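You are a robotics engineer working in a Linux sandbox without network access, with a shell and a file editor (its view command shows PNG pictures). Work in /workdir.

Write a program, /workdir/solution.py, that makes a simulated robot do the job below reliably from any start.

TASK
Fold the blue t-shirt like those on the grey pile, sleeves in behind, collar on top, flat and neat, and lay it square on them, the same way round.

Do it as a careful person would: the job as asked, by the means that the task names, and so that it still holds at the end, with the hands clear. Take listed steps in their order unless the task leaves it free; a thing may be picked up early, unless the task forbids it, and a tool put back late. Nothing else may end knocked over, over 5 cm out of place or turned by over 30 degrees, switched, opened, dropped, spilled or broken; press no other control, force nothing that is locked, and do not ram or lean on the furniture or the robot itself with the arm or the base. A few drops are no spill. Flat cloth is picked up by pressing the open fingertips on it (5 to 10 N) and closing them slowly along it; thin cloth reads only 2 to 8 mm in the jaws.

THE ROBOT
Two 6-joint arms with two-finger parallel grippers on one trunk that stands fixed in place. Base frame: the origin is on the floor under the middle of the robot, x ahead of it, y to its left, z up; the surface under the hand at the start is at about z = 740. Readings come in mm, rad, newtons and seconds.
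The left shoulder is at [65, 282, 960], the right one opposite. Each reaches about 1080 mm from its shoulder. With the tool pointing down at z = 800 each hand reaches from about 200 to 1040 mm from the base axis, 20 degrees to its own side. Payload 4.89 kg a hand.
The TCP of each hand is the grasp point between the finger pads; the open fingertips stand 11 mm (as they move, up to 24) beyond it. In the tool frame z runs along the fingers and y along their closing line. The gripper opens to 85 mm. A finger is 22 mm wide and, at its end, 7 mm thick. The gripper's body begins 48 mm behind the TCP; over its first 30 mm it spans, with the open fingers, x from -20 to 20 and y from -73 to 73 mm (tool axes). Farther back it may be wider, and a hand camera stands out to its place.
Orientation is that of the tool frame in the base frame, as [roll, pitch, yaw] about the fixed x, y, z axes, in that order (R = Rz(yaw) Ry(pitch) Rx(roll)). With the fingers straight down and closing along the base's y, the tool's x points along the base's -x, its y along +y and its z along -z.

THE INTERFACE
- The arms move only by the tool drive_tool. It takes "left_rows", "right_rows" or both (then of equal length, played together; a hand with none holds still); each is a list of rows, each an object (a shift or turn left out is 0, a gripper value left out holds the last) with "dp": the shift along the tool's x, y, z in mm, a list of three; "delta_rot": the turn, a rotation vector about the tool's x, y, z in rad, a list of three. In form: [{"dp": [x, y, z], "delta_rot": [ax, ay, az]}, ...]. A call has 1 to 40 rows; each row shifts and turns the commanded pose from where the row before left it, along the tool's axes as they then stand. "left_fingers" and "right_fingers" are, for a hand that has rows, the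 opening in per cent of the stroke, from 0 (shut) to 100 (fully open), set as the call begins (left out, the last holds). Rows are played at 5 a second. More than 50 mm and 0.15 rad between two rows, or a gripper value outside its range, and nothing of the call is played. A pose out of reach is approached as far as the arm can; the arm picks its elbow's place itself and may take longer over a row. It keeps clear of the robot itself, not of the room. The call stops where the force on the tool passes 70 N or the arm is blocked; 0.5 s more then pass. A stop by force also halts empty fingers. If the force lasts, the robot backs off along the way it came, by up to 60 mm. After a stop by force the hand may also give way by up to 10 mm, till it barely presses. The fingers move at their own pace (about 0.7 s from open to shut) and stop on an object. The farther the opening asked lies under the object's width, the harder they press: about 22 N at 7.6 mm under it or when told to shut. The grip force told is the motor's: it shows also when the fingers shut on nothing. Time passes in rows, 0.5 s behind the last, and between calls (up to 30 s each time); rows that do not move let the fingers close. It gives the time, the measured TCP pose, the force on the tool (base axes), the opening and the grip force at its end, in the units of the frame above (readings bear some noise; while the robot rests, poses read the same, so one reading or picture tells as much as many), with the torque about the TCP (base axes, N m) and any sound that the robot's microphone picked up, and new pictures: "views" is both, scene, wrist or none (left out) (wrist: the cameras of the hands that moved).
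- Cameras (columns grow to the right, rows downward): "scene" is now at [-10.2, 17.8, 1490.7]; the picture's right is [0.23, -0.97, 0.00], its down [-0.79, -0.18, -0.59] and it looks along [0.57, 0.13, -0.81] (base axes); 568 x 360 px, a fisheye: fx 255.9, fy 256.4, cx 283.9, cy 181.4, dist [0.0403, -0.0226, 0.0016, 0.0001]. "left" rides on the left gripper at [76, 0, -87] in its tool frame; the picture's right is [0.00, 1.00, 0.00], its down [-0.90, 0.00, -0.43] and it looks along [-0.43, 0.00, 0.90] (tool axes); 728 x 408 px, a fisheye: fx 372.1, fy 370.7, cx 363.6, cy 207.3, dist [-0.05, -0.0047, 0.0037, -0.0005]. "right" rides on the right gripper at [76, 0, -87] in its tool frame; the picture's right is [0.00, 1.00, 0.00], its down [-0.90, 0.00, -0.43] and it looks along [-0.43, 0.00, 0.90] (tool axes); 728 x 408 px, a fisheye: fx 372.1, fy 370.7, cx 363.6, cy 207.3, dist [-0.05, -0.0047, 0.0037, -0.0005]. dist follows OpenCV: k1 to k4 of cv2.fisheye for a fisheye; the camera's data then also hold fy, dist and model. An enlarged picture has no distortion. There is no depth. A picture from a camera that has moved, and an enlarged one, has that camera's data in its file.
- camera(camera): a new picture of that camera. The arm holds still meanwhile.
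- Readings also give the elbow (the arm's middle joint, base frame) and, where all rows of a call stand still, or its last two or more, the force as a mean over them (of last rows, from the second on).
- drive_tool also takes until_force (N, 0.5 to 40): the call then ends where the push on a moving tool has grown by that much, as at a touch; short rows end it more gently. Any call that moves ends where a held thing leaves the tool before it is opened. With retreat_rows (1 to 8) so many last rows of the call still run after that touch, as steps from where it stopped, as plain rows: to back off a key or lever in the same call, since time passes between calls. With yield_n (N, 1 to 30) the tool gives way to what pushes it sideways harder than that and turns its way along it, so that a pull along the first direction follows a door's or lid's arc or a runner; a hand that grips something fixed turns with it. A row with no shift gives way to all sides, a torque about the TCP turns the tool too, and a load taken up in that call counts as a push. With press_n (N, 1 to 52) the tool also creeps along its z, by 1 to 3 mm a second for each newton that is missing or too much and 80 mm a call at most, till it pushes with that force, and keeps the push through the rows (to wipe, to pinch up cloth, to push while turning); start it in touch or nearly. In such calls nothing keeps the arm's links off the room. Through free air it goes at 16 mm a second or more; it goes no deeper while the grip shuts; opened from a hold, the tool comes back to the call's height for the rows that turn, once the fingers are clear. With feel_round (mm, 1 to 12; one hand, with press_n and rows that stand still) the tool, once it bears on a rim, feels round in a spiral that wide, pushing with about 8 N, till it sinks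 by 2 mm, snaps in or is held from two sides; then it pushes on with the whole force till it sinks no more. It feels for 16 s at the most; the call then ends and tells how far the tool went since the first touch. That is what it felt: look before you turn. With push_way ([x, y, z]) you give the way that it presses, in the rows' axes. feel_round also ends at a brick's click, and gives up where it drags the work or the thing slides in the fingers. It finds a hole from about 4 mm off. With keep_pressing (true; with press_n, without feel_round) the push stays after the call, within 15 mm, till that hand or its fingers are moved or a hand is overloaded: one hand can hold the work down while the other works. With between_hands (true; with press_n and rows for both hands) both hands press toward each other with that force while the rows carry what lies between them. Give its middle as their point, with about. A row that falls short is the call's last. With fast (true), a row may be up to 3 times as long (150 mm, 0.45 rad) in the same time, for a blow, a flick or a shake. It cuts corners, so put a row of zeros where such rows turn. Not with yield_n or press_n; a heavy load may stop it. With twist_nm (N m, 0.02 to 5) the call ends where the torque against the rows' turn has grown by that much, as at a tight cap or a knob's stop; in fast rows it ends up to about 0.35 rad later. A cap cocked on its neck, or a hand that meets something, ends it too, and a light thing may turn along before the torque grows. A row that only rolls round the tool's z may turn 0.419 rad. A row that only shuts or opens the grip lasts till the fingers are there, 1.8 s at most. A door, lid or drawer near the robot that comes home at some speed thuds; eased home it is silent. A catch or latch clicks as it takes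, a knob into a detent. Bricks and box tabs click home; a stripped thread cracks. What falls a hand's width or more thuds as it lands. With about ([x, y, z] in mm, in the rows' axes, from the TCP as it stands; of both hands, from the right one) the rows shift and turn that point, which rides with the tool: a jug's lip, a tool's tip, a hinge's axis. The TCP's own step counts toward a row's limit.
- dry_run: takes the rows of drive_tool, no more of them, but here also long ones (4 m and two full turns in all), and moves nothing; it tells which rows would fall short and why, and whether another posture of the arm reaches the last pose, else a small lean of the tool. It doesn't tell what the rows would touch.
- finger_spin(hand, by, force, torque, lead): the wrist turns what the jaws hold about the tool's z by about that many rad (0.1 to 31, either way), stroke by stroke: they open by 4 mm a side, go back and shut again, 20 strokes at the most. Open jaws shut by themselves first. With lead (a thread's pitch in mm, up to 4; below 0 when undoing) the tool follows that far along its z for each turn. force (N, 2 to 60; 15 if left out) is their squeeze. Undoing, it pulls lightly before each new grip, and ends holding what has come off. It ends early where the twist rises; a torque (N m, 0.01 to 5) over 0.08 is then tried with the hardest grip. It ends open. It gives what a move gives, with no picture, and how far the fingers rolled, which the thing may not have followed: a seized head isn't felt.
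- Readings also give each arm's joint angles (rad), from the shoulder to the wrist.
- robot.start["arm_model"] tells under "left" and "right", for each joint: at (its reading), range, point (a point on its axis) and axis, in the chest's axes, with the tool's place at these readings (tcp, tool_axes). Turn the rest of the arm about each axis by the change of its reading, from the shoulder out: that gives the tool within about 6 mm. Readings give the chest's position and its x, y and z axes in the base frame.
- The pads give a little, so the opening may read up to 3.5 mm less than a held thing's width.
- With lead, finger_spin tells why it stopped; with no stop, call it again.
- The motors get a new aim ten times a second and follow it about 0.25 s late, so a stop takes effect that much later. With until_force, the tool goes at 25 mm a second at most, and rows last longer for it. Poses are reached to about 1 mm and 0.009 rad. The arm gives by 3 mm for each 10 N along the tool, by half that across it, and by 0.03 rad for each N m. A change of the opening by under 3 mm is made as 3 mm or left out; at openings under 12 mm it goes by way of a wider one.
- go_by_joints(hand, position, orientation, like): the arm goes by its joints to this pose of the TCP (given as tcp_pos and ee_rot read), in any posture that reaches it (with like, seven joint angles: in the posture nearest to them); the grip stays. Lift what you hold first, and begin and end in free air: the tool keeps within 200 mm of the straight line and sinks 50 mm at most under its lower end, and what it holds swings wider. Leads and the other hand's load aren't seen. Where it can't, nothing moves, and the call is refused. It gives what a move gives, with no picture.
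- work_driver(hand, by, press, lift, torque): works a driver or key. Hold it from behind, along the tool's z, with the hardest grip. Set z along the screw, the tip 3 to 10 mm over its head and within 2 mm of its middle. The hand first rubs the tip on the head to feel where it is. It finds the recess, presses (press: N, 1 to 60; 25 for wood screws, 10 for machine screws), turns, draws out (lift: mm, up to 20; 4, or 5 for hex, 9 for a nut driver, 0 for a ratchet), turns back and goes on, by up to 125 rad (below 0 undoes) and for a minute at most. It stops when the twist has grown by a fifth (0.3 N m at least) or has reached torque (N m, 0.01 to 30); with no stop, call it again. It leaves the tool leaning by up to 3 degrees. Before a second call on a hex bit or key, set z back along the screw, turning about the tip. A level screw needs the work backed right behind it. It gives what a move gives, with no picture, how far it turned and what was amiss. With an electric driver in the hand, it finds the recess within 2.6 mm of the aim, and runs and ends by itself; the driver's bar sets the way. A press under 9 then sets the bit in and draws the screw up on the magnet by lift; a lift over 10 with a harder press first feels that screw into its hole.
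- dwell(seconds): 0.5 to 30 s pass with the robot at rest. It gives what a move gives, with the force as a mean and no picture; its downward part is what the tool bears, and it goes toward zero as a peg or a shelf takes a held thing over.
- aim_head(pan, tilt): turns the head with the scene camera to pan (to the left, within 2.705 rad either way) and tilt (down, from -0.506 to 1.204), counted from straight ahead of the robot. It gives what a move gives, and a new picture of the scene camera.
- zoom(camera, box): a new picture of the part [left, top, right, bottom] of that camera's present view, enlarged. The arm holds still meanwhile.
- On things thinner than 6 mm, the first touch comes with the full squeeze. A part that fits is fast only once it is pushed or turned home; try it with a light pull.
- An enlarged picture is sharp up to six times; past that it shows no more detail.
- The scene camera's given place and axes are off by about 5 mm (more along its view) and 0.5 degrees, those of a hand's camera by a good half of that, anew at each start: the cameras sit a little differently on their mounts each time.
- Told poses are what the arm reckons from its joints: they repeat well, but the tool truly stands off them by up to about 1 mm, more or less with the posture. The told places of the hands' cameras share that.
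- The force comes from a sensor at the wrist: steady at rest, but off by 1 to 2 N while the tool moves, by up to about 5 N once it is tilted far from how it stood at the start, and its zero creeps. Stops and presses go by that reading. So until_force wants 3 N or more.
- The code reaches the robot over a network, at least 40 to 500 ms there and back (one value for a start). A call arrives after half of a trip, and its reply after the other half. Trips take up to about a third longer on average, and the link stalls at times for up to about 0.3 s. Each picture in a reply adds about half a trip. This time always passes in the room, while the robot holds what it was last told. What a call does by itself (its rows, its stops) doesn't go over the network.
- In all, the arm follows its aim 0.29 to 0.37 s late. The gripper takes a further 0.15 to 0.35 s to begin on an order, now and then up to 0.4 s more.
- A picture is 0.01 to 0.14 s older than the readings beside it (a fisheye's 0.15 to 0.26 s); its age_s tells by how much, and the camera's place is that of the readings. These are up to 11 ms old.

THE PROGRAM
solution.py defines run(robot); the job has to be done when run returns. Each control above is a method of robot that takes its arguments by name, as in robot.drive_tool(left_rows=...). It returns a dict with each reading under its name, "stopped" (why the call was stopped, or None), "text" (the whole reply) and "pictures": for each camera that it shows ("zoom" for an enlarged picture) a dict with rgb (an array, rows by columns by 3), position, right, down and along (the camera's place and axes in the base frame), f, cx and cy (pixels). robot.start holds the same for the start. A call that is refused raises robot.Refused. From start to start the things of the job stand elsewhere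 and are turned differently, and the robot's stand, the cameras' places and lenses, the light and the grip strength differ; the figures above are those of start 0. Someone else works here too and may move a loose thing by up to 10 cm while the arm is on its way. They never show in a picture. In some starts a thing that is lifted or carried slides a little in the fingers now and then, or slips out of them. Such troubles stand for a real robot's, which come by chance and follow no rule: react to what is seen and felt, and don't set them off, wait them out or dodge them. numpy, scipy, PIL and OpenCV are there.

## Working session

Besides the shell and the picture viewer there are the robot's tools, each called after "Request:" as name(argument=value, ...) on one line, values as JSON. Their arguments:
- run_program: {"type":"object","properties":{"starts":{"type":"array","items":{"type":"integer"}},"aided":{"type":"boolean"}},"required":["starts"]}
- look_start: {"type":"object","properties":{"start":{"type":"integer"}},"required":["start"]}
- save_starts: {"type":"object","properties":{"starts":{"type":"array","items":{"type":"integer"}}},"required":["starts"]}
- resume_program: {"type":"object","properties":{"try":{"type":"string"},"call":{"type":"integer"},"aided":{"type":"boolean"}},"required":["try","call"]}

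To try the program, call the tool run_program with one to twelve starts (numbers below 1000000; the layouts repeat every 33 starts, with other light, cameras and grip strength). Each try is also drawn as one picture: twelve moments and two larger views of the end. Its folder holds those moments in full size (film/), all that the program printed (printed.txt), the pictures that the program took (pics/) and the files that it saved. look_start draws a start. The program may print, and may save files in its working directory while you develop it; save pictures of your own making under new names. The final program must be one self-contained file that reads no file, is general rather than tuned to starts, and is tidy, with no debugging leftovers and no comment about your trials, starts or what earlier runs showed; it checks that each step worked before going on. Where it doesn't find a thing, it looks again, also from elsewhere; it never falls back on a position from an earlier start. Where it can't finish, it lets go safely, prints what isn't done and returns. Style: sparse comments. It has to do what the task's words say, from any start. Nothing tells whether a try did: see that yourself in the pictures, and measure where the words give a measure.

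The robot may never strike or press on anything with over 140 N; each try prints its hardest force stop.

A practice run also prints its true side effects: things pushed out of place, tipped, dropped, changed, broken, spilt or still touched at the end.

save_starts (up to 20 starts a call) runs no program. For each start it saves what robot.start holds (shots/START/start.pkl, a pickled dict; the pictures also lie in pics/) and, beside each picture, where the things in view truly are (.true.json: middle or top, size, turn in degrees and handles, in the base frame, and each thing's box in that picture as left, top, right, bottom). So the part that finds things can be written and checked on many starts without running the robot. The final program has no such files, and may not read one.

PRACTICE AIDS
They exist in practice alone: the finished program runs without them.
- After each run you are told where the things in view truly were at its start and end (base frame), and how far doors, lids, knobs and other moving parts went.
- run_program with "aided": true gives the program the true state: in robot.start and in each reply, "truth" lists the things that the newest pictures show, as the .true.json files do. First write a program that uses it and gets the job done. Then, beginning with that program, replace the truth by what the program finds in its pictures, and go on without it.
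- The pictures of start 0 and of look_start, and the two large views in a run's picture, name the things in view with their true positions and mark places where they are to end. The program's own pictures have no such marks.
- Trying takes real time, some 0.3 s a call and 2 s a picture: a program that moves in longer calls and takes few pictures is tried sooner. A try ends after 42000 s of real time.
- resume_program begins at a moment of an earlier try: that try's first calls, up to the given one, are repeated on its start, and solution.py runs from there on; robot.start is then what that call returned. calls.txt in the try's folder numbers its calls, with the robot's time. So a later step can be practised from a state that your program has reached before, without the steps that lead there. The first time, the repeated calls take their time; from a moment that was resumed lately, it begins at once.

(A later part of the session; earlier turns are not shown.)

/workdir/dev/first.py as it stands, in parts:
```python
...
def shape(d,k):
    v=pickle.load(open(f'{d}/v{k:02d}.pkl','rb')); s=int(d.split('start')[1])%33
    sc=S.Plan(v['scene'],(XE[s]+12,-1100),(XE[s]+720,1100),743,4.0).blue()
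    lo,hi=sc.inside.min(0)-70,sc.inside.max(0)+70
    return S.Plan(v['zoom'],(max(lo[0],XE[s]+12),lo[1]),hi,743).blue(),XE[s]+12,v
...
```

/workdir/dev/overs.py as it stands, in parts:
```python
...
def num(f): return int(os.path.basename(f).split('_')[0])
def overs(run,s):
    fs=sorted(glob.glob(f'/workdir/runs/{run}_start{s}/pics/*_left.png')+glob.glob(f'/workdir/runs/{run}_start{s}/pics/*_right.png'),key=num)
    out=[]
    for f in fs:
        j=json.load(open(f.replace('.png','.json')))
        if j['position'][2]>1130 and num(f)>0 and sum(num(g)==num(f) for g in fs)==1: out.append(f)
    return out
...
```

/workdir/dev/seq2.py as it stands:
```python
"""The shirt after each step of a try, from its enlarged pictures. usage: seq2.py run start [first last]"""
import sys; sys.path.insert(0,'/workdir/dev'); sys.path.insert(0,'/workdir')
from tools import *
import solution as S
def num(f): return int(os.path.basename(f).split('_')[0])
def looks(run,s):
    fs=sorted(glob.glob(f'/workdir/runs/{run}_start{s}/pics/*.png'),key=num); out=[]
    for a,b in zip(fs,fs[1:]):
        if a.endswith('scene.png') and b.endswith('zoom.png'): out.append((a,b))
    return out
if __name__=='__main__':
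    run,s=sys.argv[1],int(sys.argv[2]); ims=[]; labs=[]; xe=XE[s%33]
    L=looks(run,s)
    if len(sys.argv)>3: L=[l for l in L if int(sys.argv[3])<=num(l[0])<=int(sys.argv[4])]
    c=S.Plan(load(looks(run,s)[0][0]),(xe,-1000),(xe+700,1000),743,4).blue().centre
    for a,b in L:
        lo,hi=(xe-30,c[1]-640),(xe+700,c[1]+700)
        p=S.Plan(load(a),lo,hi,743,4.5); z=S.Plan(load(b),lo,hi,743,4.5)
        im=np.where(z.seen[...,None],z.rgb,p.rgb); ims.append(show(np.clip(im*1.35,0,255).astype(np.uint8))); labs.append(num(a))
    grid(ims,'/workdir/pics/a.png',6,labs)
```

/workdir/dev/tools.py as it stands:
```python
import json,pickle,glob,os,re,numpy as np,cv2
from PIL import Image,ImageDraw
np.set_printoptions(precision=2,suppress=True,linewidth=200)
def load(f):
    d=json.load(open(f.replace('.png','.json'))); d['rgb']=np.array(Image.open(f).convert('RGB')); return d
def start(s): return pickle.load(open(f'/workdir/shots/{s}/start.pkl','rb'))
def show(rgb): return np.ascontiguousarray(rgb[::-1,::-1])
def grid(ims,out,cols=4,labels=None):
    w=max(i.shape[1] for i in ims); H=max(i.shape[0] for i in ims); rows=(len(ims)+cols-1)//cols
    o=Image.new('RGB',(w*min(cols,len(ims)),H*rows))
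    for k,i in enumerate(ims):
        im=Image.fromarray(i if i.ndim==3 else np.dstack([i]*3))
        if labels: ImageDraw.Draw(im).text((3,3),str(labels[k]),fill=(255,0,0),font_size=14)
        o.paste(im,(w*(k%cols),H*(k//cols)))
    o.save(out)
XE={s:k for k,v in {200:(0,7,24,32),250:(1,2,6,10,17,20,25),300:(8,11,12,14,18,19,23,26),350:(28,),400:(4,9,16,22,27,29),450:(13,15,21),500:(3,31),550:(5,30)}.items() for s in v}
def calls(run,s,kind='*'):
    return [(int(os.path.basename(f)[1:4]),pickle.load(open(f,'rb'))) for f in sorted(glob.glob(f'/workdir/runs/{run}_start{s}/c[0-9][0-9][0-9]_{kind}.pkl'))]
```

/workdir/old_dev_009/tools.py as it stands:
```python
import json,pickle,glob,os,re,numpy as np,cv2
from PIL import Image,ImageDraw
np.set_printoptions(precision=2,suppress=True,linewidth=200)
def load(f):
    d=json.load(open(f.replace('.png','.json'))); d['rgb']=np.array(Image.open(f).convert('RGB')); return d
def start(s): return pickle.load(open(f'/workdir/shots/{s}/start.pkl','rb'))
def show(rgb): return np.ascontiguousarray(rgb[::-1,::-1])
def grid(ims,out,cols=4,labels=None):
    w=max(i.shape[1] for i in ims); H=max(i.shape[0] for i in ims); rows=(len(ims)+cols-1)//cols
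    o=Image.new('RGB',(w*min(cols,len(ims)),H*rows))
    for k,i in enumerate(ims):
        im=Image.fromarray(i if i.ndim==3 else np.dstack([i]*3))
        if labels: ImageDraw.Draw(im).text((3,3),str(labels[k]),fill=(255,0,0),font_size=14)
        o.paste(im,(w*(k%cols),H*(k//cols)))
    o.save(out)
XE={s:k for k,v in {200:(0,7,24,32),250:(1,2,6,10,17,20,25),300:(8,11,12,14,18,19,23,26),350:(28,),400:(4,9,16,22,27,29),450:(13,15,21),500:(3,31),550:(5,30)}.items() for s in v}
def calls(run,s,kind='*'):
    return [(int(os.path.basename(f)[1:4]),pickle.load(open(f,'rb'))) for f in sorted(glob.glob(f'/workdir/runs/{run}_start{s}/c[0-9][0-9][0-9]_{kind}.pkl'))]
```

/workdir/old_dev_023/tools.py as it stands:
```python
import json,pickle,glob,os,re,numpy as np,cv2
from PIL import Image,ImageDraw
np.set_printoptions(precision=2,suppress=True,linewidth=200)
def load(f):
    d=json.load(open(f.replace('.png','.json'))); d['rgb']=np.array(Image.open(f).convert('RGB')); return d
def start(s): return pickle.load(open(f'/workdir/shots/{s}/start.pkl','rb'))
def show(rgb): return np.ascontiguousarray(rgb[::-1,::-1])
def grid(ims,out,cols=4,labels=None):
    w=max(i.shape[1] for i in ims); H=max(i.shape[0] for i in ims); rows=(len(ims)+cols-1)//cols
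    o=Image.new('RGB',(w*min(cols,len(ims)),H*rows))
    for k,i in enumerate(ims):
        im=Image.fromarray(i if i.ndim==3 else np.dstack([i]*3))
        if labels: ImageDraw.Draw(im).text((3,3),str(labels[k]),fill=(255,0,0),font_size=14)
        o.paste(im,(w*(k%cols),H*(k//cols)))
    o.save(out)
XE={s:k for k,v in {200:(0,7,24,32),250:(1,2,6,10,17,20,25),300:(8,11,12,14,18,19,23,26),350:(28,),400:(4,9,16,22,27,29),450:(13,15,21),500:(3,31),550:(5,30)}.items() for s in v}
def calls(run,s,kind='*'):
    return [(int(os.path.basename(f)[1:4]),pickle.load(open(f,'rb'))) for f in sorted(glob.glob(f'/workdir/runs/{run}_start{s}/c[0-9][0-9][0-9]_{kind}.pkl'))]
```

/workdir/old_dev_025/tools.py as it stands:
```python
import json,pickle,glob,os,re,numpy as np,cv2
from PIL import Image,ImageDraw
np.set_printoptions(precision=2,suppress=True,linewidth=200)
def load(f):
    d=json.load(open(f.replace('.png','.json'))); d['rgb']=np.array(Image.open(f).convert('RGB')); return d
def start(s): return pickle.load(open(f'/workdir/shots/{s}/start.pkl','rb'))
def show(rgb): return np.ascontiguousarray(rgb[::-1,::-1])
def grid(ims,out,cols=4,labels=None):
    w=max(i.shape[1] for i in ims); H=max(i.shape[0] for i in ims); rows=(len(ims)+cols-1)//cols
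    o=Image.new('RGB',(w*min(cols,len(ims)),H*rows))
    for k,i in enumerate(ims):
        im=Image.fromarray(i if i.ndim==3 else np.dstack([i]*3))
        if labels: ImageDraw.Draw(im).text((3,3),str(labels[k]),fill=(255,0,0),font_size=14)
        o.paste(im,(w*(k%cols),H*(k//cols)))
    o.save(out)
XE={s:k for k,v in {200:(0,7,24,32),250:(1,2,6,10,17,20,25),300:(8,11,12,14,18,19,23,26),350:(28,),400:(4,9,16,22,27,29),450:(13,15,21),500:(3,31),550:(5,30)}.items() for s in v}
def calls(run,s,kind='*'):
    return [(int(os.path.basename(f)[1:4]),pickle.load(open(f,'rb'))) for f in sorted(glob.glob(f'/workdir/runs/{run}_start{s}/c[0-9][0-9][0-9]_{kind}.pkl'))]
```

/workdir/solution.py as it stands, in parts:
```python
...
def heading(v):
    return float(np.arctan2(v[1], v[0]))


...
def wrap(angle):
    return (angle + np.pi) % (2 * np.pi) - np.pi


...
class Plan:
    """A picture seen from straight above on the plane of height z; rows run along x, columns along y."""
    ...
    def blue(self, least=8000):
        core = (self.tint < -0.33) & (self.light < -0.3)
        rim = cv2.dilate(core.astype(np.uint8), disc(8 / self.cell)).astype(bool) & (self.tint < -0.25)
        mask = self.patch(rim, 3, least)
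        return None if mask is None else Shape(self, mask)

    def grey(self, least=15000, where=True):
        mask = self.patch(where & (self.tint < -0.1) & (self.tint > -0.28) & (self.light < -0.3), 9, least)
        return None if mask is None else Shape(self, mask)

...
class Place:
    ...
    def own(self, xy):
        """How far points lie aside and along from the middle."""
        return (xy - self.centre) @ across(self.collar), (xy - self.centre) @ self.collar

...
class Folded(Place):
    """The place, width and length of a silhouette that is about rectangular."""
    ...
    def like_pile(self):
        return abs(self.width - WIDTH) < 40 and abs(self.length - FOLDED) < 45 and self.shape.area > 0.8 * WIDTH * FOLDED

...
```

View /workdir/pics/a.png

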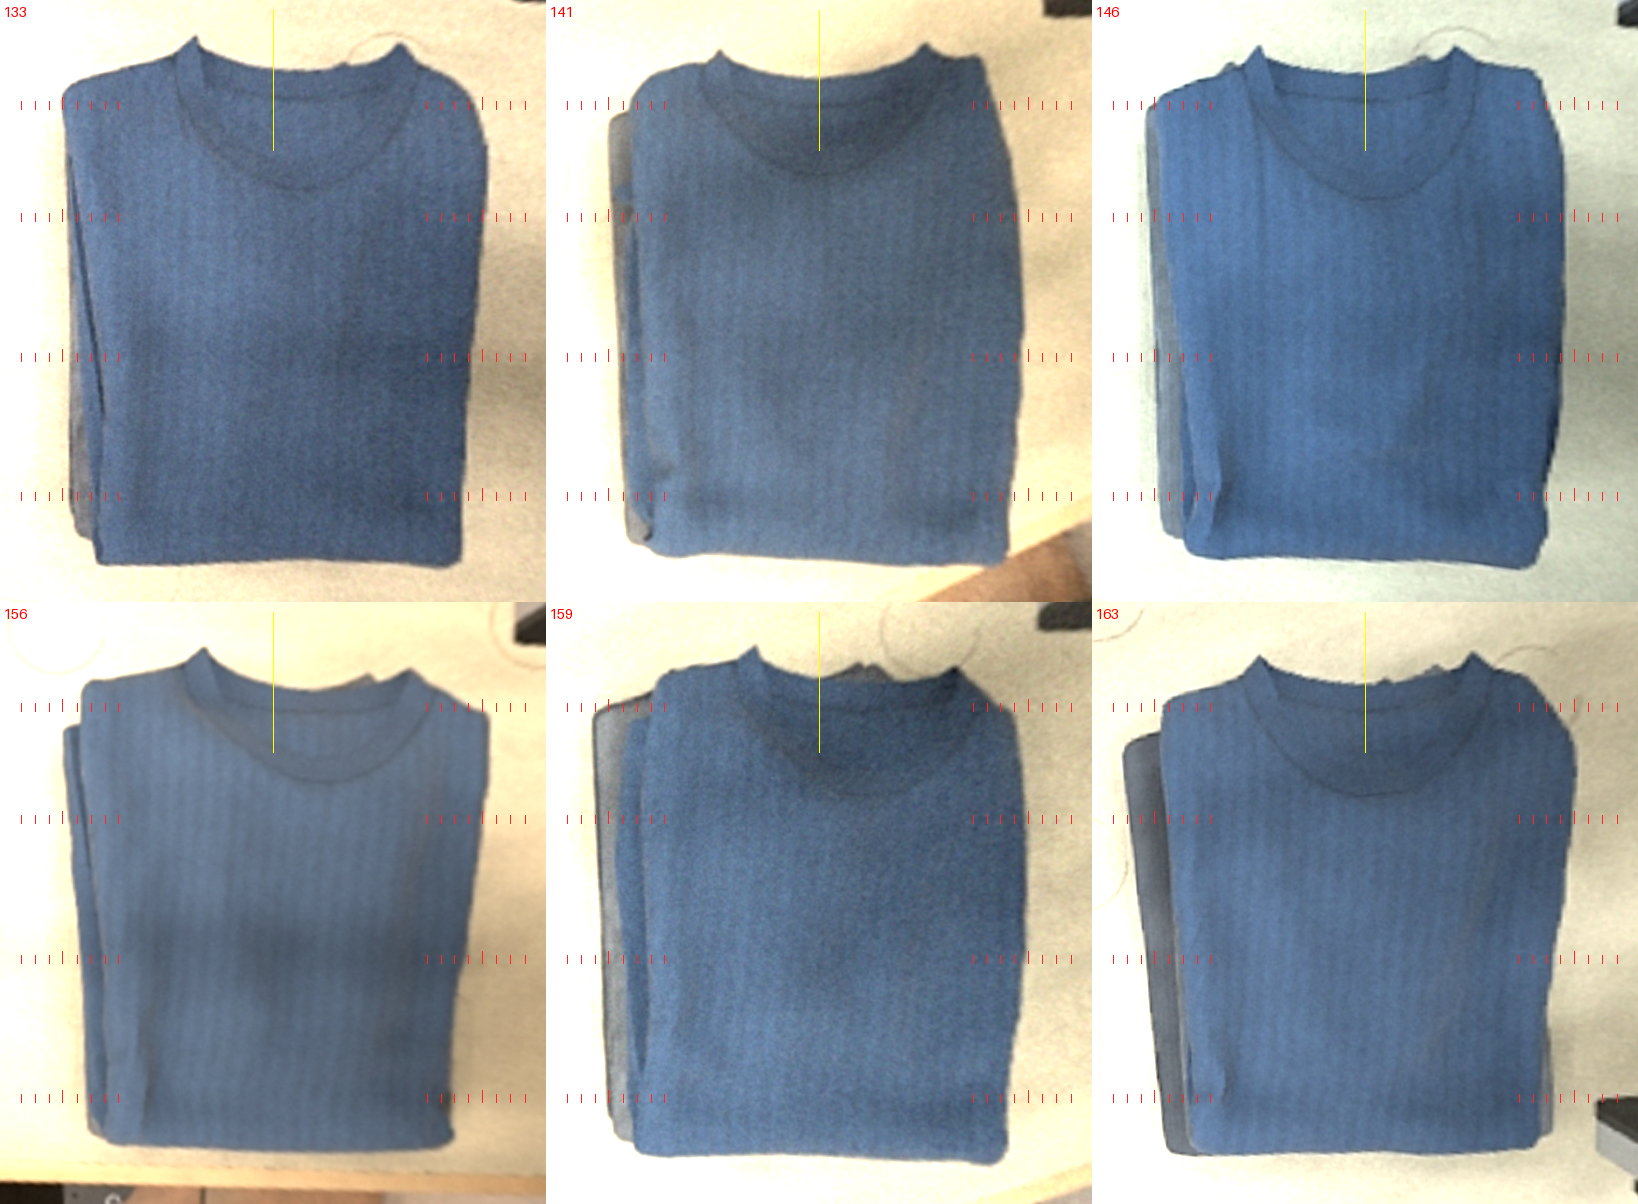

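View /workdir/pics/b.png

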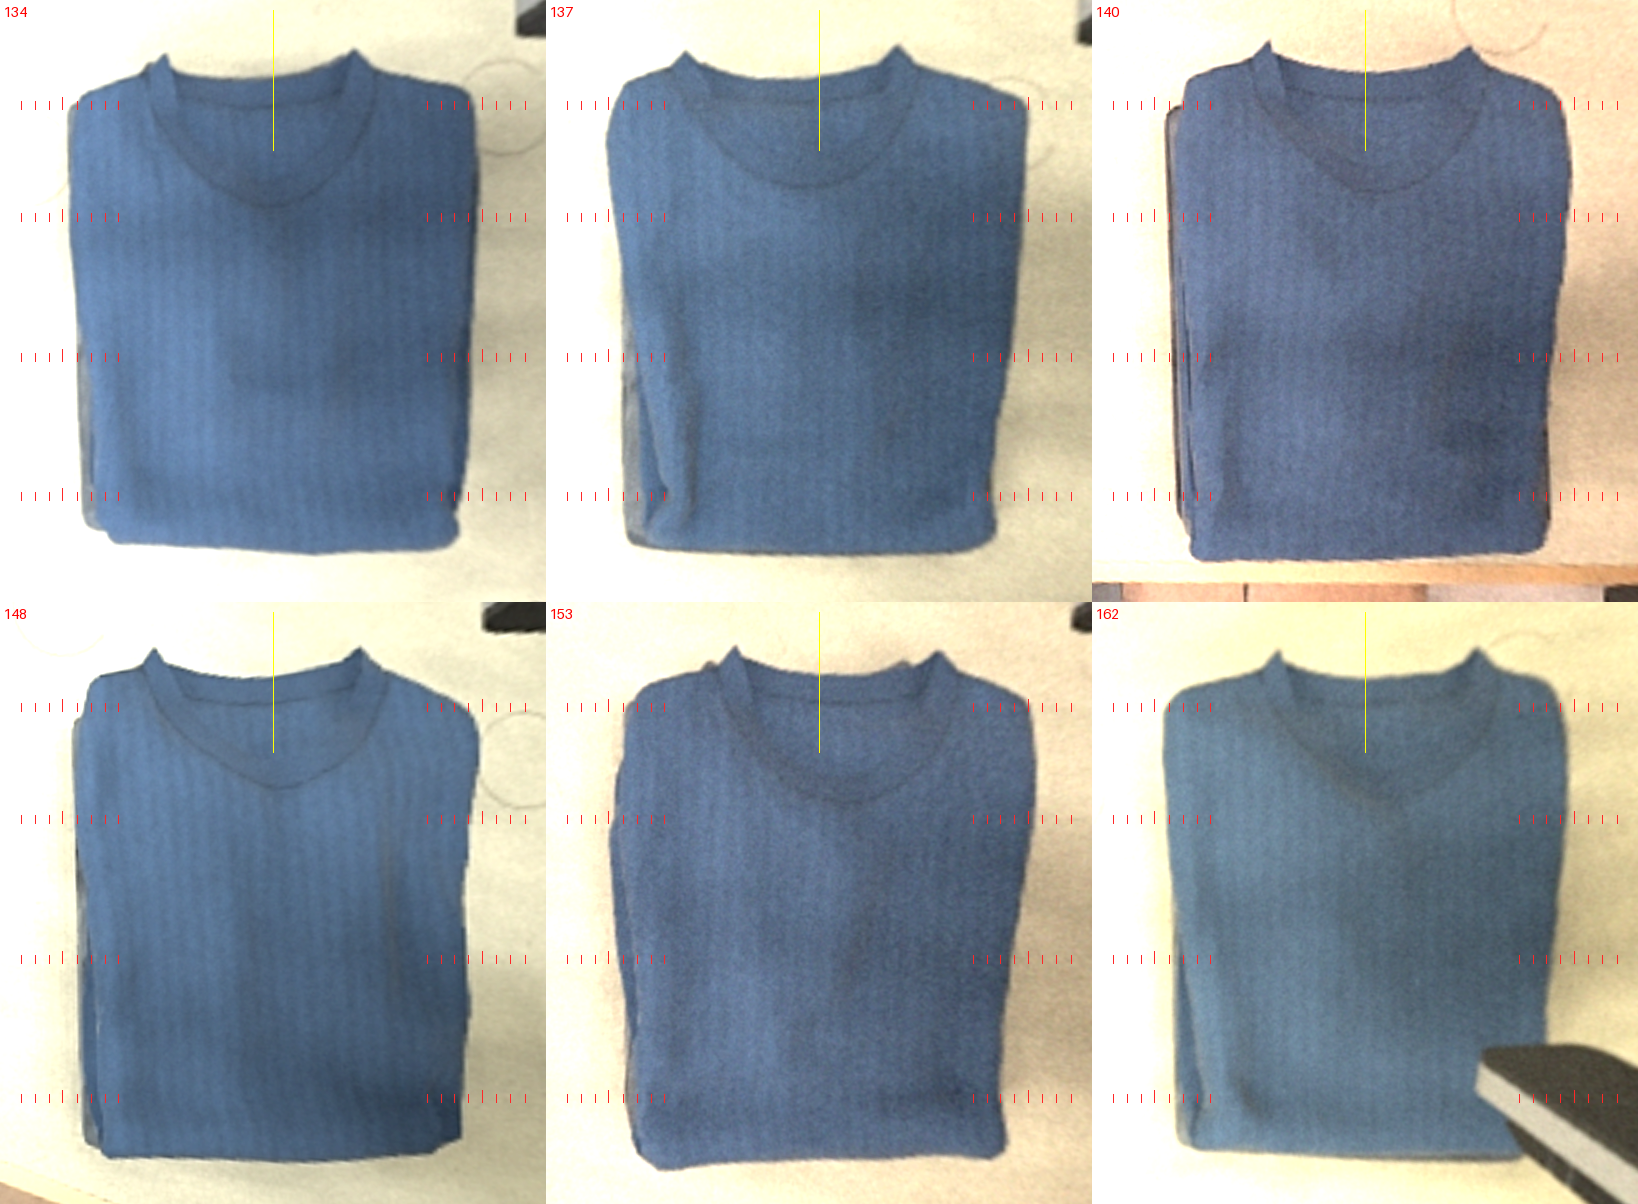

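```bash
cd /workdir/dev && cat overs.py && python overs.py 029 163 0 999 && cp ../pics/a.png ../pics/b.png && python overs.py 029 159 440 999
```

```text
"""Overhead hand-camera pictures (open fingers, single hand, high) of a try. usage: overs.py run start [first last]"""
import sys; sys.path.insert(0,'/workdir/dev'); sys.path.insert(0,'/workdir')
from tools import *
import solution as S
def num(f): return int(os.path.basename(f).split('_')[0])
def overs(run,s):
    fs=sorted(glob.glob(f'/workdir/runs/{run}_start{s}/pics/*_left.png')+glob.glob(f'/workdir/runs/{run}_start{s}/pics/*_right.png'),key=num)
    out=[]
    for f in fs:
        j=json.load(open(f.replace('.png','.json')))
        if j['position'][2]>1130 and num(f)>0 and sum(num(g)==num(f) for g in fs)==1: out.append(f)
    return out
if __name__=='__main__':
    run=sys.argv[1]; ims=[]; labs=[]
    for s in sys.argv[2].split(','):
        fs=overs(run,s)
        if len(sys.argv)>3: fs=[f for f in fs if int(sys.argv[3])<=num(f)<=int(sys.argv[4])]
        for f in fs:
            p=load(f); pos=np.array(p['position']); al=np.array(p['along']); c=(pos+al*(779-pos[2])/al[2])[:2]
            c=c+0.25*(pos[:2]-c)
            pl=S.Plan(p,c-280,c+280,779,1.8); im=np.clip(pl.rgb.astype(float)*1.5,0,255).astype(np.uint8).copy()
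            i=pl.index(pos[:2]).astype(int); cv2.circle(im,(int(i[1]),int(i[0])),3,(255,0,0),-1)
            ims.append(show(im)); labs.append(f'{s} {os.path.basename(f)[:-4]} {c[0]:.0f},{c[1]:.0f}')
    grid(ims,'/workdir/pics/a.png',6,labs)
```

View /workdir/pics/b.png

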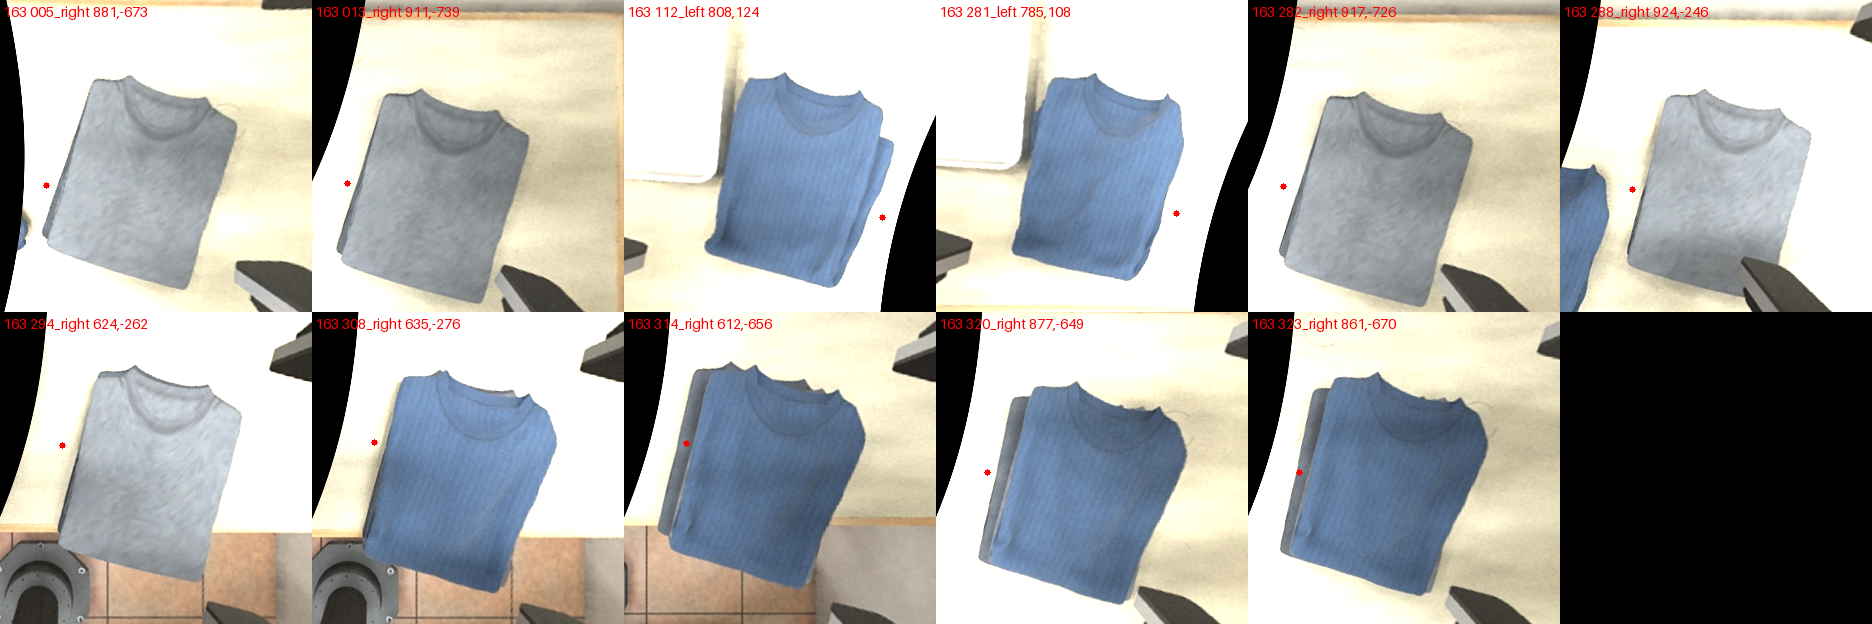

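View /workdir/pics/a.png

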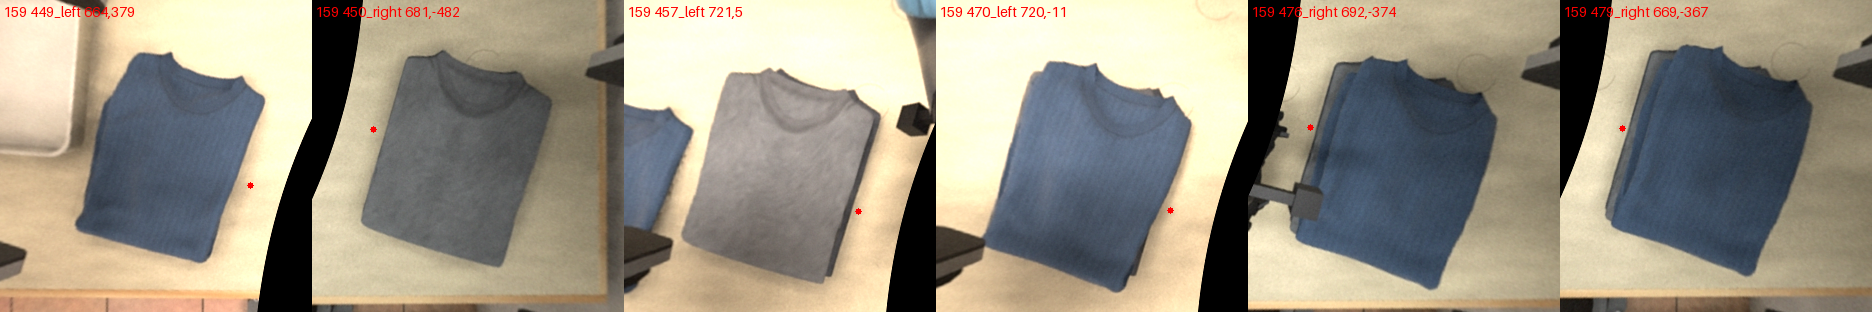

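```bash
cd /workdir/dev && cat > bias.py <<'E'
import sys; sys.path.insert(0,'/workdir/dev'); sys.path.insert(0,'/workdir')
from tools import *
import solution as S
from overs import overs,num
def peaks(f,ref):
    a,b=ref.own(f.shape.points); a0,b0=f.own(f.shape.points); neck=(b0>f.length/2-45)&(np.abs(a0)<115)
    try: return np.mean([a[q][np.argmax(b0[q]-.15*np.abs(np.abs(a0[q])-75))] for q in (neck&(a0>20),neck&(a0<-20))])
    except ValueError: return np.nan
rows=[]
for s in sys.argv[2:]:
    pile=pk=None; fresh=False
    for f in overs(sys.argv[1],s):
        p=load(f); pos=np.array(p['position']); al=np.array(p['along']); c=(pos+al*(779-pos[2])/al[2])[:2]; c=c+.25*(pos[:2]-c)
        g=S.Plan(p,c-300,c+300,772).grey(); g=g and S.Folded(g,np.array([1.,0]))
        if g and g.like_pile() and np.linalg.norm(g.centre-c)<130: pile=g; fresh=True; ph=f.split('_')[-1][0]; continue
        if pile is None: continue
        if np.linalg.norm(pile.centre-c)>150:
            b=S.Plan(p,c-300,c+300,748).blue()
            if b and np.linalg.norm(b.centre-c)<130: pk=S.Folded(b)
            continue
        b=S.Plan(p,c-300,c+300,789).blue()
        if b and fresh and pk:
            fresh=False; F=S.Folded(b,pile.collar); a,l=pile.own(b.points); e=lambda m:(a[m].max()-143,-a[m].min()-143)
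            r=[*pile.own(F.centre),np.degrees(S.wrap(S.heading(F.collar)-S.heading(pile.collar))),peaks(F,pile),peaks(pk,pk),*e(l>60),*e(l<-120),l.max()-186,-l.min()-186]; rows.append(r)
            print(s,num(f),ph,f.split('_')[-1][0],'from',np.round(pile.own(pk.centre)),'twist %4.0f'%np.degrees(S.wrap(S.heading(pile.collar)-S.heading(pk.collar))),'| aside %3.0f along %3.0f ang %4.1f collar %3.0f (was %3.0f) | top L %3.0f R %3.0f fold L %3.0f R %3.0f ends %3.0f %3.0f'%tuple(r))
print(np.nanmean(rows,0).round(1)); print(np.nanstd(rows,0).round(1))
E
python bias.py 029 133 134 137 140 141 146 148 153 156 159 162 163
```

```text
133 227 r r from [403. -84.] twist  -83 | aside  -8 along   0 ang -0.5 collar -23 (was  -9) | top L  -2 R  18 fold L -16 R  -2 ends  -2   3
134 361 r r from [392. -31.] twist    5 | aside  -7 along  -5 ang -1.6 collar   0 (was   5) | top L  -7 R  10 fold L -14 R  -2 ends -17  -1
137 284 r r from [326. 136.] twist    4 | aside  -9 along   3 ang -0.2 collar  16 (was  17) | top L   2 R  13 fold L -17 R   0 ends  -9  -8
137 569 r r from [325. 143.] twist    5 | aside  -3 along  -1 ang  0.2 collar  15 (was  12) | top L   5 R   6 fold L -15 R -16 ends  -9  -5
140 148 r r from [322.  66.] twist    3 | aside   1 along   0 ang -1.5 collar  -2 (was  -1) | top L  -7 R   4 fold L  -9 R -21 ends  -5  -3
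141 199 r r from [325.  -6.] twist   -8 | aside  -7 along   4 ang -1.0 collar -14 (was  -9) | top L  -8 R   7 fold L -10 R  -2 ends  -4   1
146 646 r r from [340.  58.] twist    5 | aside -14 along  -4 ang -1.1 collar -13 (was   2) | top L  -8 R  15 fold L -18 R  -1 ends -12  10
148 140 r r from [308. 145.] twist    5 | aside  -3 along   5 ang -0.5 collar   5 (was   7) | top L  -5 R   7 fold L -10 R  -8 ends  -3  -7
153 150 r r from [315. 123.] twist    8 | aside   0 along  -2 ang  0.3 collar -11 (was -10) | top L   4 R  10 fold L  -9 R -12 ends -11   5
156 132 r r from [309. 161.] twist    2 | aside   5 along   3 ang  1.5 collar -14 (was -11) | top L  13 R   3 fold L  -8 R -17 ends  -7 -13
159 158 l l from [ 335. -135.] twist    2 | aside  -2 along   2 ang  0.1 collar  -7 (was   6) | top L  21 R  13 fold L -15 R  -9 ends  -6  -8
159 470 l l from [ 337. -128.] twist   -1 | aside -12 along  -2 ang -2.2 collar -29 (was -19) | top L -12 R  20 fold L -11 R  -3 ends  -6   5
162 303 r r from [379.   8.] twist -101 | aside  -3 along   2 ang -0.8 collar   4 (was  13) | top L  11 R  16 fold L  -7 R  -9 ends  -9  -4
162 491 r r from [376.  -6.] twist -100 | aside  -3 along   3 ang -0.6 collar -13 (was -15) | top L  -5 R   7 fold L  -9 R -15 ends  -6  -6
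163 308 r r from [380.  43.] twist    1 | aside  -2 along  -0 ang -1.9 collar -11 (was -16) | top L  -5 R  12 fold L -10 R -19 ends -12  -4
[ -4.5   0.6  -0.7  -6.5  -1.9  -0.3  10.7 -11.8  -9.   -7.7  -2.2]
[ 4.8  2.8  0.9 12.4 11.1  9.   5.1  3.5  6.9  3.9  5.9]
```

```bash
cd /workdir/dev && python seq2.py 029 146 && python replay.py 029 146 | cut -c1-190
```

```text
46 q 0.58 area 237 seam 0.28 | far [0.57 0.   0.  ] 0.13 near [1.   0.16 1.  ] 0.83 | err [ 156. -139.  131.] [199. 123.  71.]
62 q 0.42 area 290 seam 2.30 | far [0.48 1.   0.02] 0.11 near [0.95 1.   1.  ] 0.63 | err [58. 78. 17.] [208.  96. 304.]
75 q 0.69 area 265 seam 2.07 | far [1. 1. 1.] 0.99 near [0.52 0.6  0.  ] 0.12 | err [174. 107.  80.] [14. 24. 27.]
88 q 0.33 area 166 seam 2.25 | far [0.38 0.29 0.  ] 0.03 near [0.57 0.6  0.  ] 0.12 | err [-12. -17.   8.] [20. 25. 18.]
291 q 0.32 area 228 seam 0.40 | far [0.   0.71 0.  ] 0.00 near [0.71 1.   1.  ] 0.70 | err [-120.   28.   11.] [207. 116.  62.]
576 q 0.70 area 231 seam 2.21 | far [1. 0. 0.] 0.32 near [1.   0.12 1.  ] 0.81 | err [ 181. -139.  126.] [194. 124.  74.]
589 q 0.59 area 307 seam 2.46 | far [1. 1. 1.] 0.78 near [0.95 1.   0.  ] 0.20 | err [203. 104.  79.] [74. 91.  3.]
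600 q 0.56 area 256 seam 2.06 | far [0.38 0.48 0.  ] 0.08 near [1. 1. 1.] 0.84 | err [-12.  -5.  13.] [186. 117. 288.]
```

View /workdir/pics/a.png

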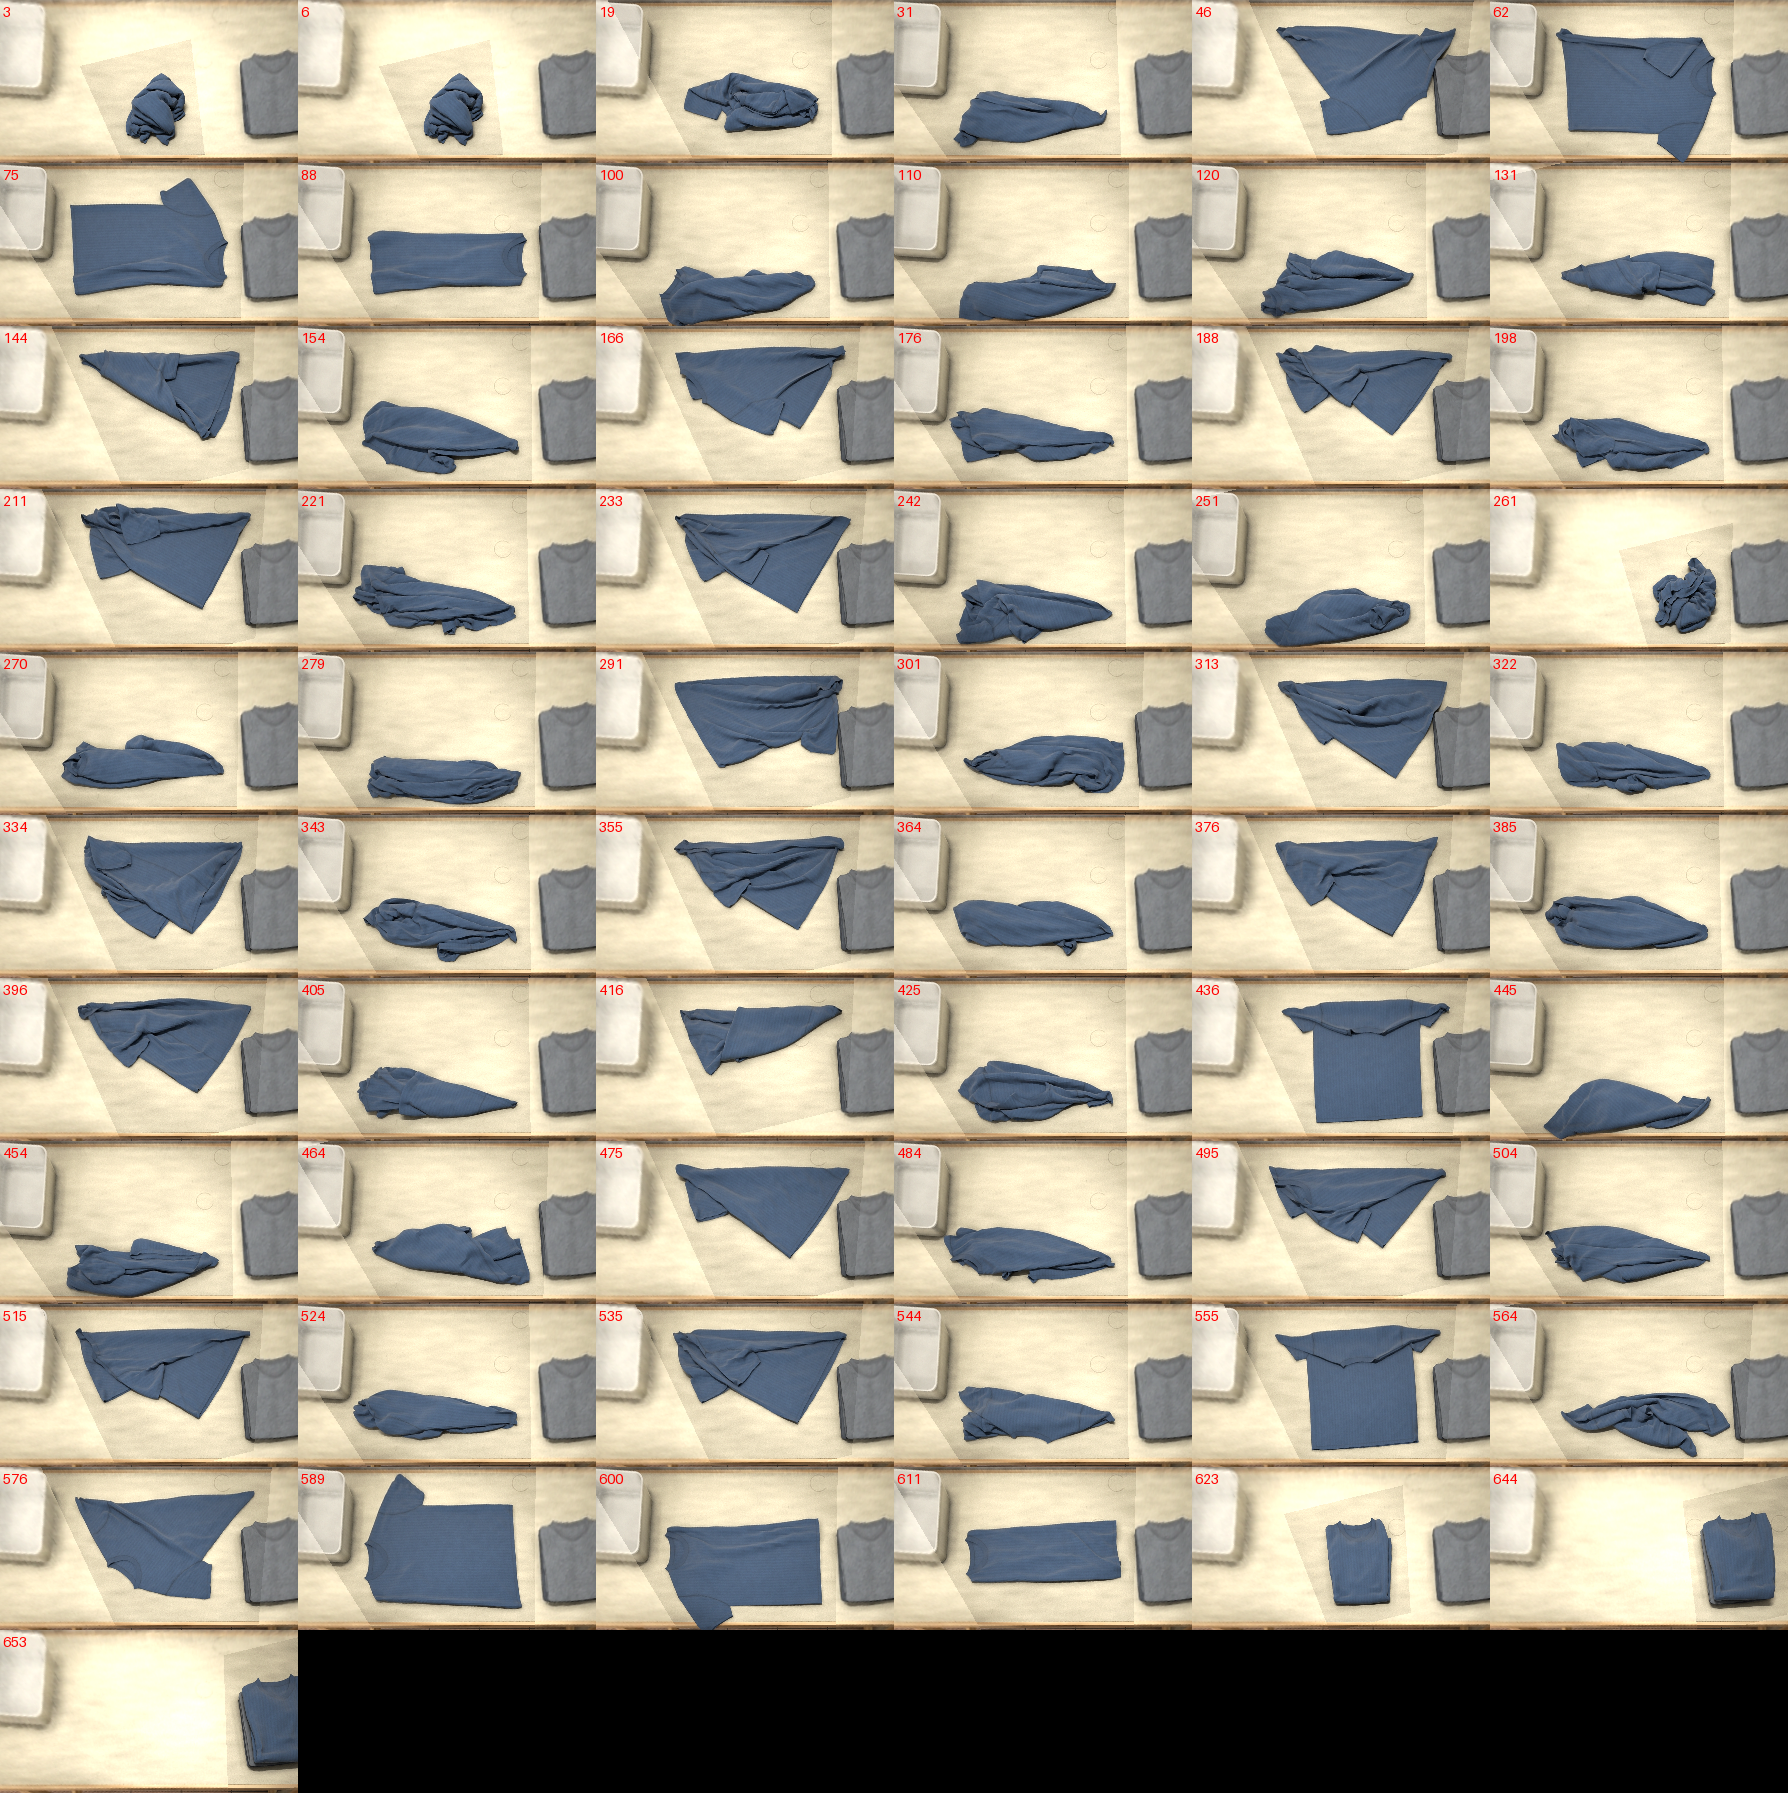

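```bash
cd /workdir/dev && cat stats.py stats2.py; ls /tmp/st* 2>/dev/null; python seq2.py 029 137 && cp ../pics/a.png ../pics/b.png && python seq2.py 029 162
```

```text
import sys; sys.path.insert(0,'/workdir/dev'); sys.path.insert(0,'/workdir')
from replay import *
out={}
for d in sorted(glob.glob('/workdir/runs/02[5-8]_start*'))[int(sys.argv[1])::2]:
    run,n=os.path.basename(d).split('_start'); n=int(n)
    try: j=job(run,n)
    except Exception as e: print(d,e); continue
    rows=[]
    for a,b in looks(run,n):
        try: z=goto(j,a,b); p=S.Pattern(j.shirt,j.room.near)
        except Exception as e: continue
        row=dict(k=num(a),q=p.quality,area=j.shirt.area,z=z,a=a,b=b)
        if z:
            row['seam']=p.neck_seam(load(j.robot.q[0])); far=1 if p.at(345,200)[0]>p.at(345,-200)[0] else -1
            row['parts']=[parts(p,s) for s in (far,-far)]; row['first']=j.folded_side(p); row['far']=far
            row['widths']=[p.widths(s) for s in (far,-far)]; row['err']=[np.r_[j.fold_error(p,s)] for s in (far,-far)]
        f=S.Folded(j.shirt); row['size']=(f.width,f.length,j.shirt.area/f.width/f.length)
        rows.append(row)
    out[(run,n)]=rows
pickle.dump(out,open(f'/tmp/stats{sys.argv[1]}.pkl','wb'))
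import pickle,numpy as np
D={**pickle.load(open('/tmp/stats0.pkl','rb')),**pickle.load(open('/tmp/stats1.pkl','rb'))}
def sym(r):
    w,l,fill=r['size']
    if fill>0.88 and 200<w<340 and l>600: return 'S'
    if fill>0.88 and 200<w<340 and 320<l<420: return 'P'
    if not r['z']: return '.' if r['area']<150e3 else ','
    if r['seam']<0.95: return 'b'
    if r['first']: return '1'
    P=np.array(r['parts'])
    if (P>0.7).all(1).any(): return 'o'
    if (P[:,:2]>0.7).all(1)[np.argmax([w[3:].mean() for w in r['widths']])]: return 'm'
    return 'f'
if __name__=='__main__':
    for k in sorted(D): print(k[0],'%3d'%k[1],''.join(map(sym,D[k])))
/tmp/stats0.pkl
/tmp/stats1.pkl
```

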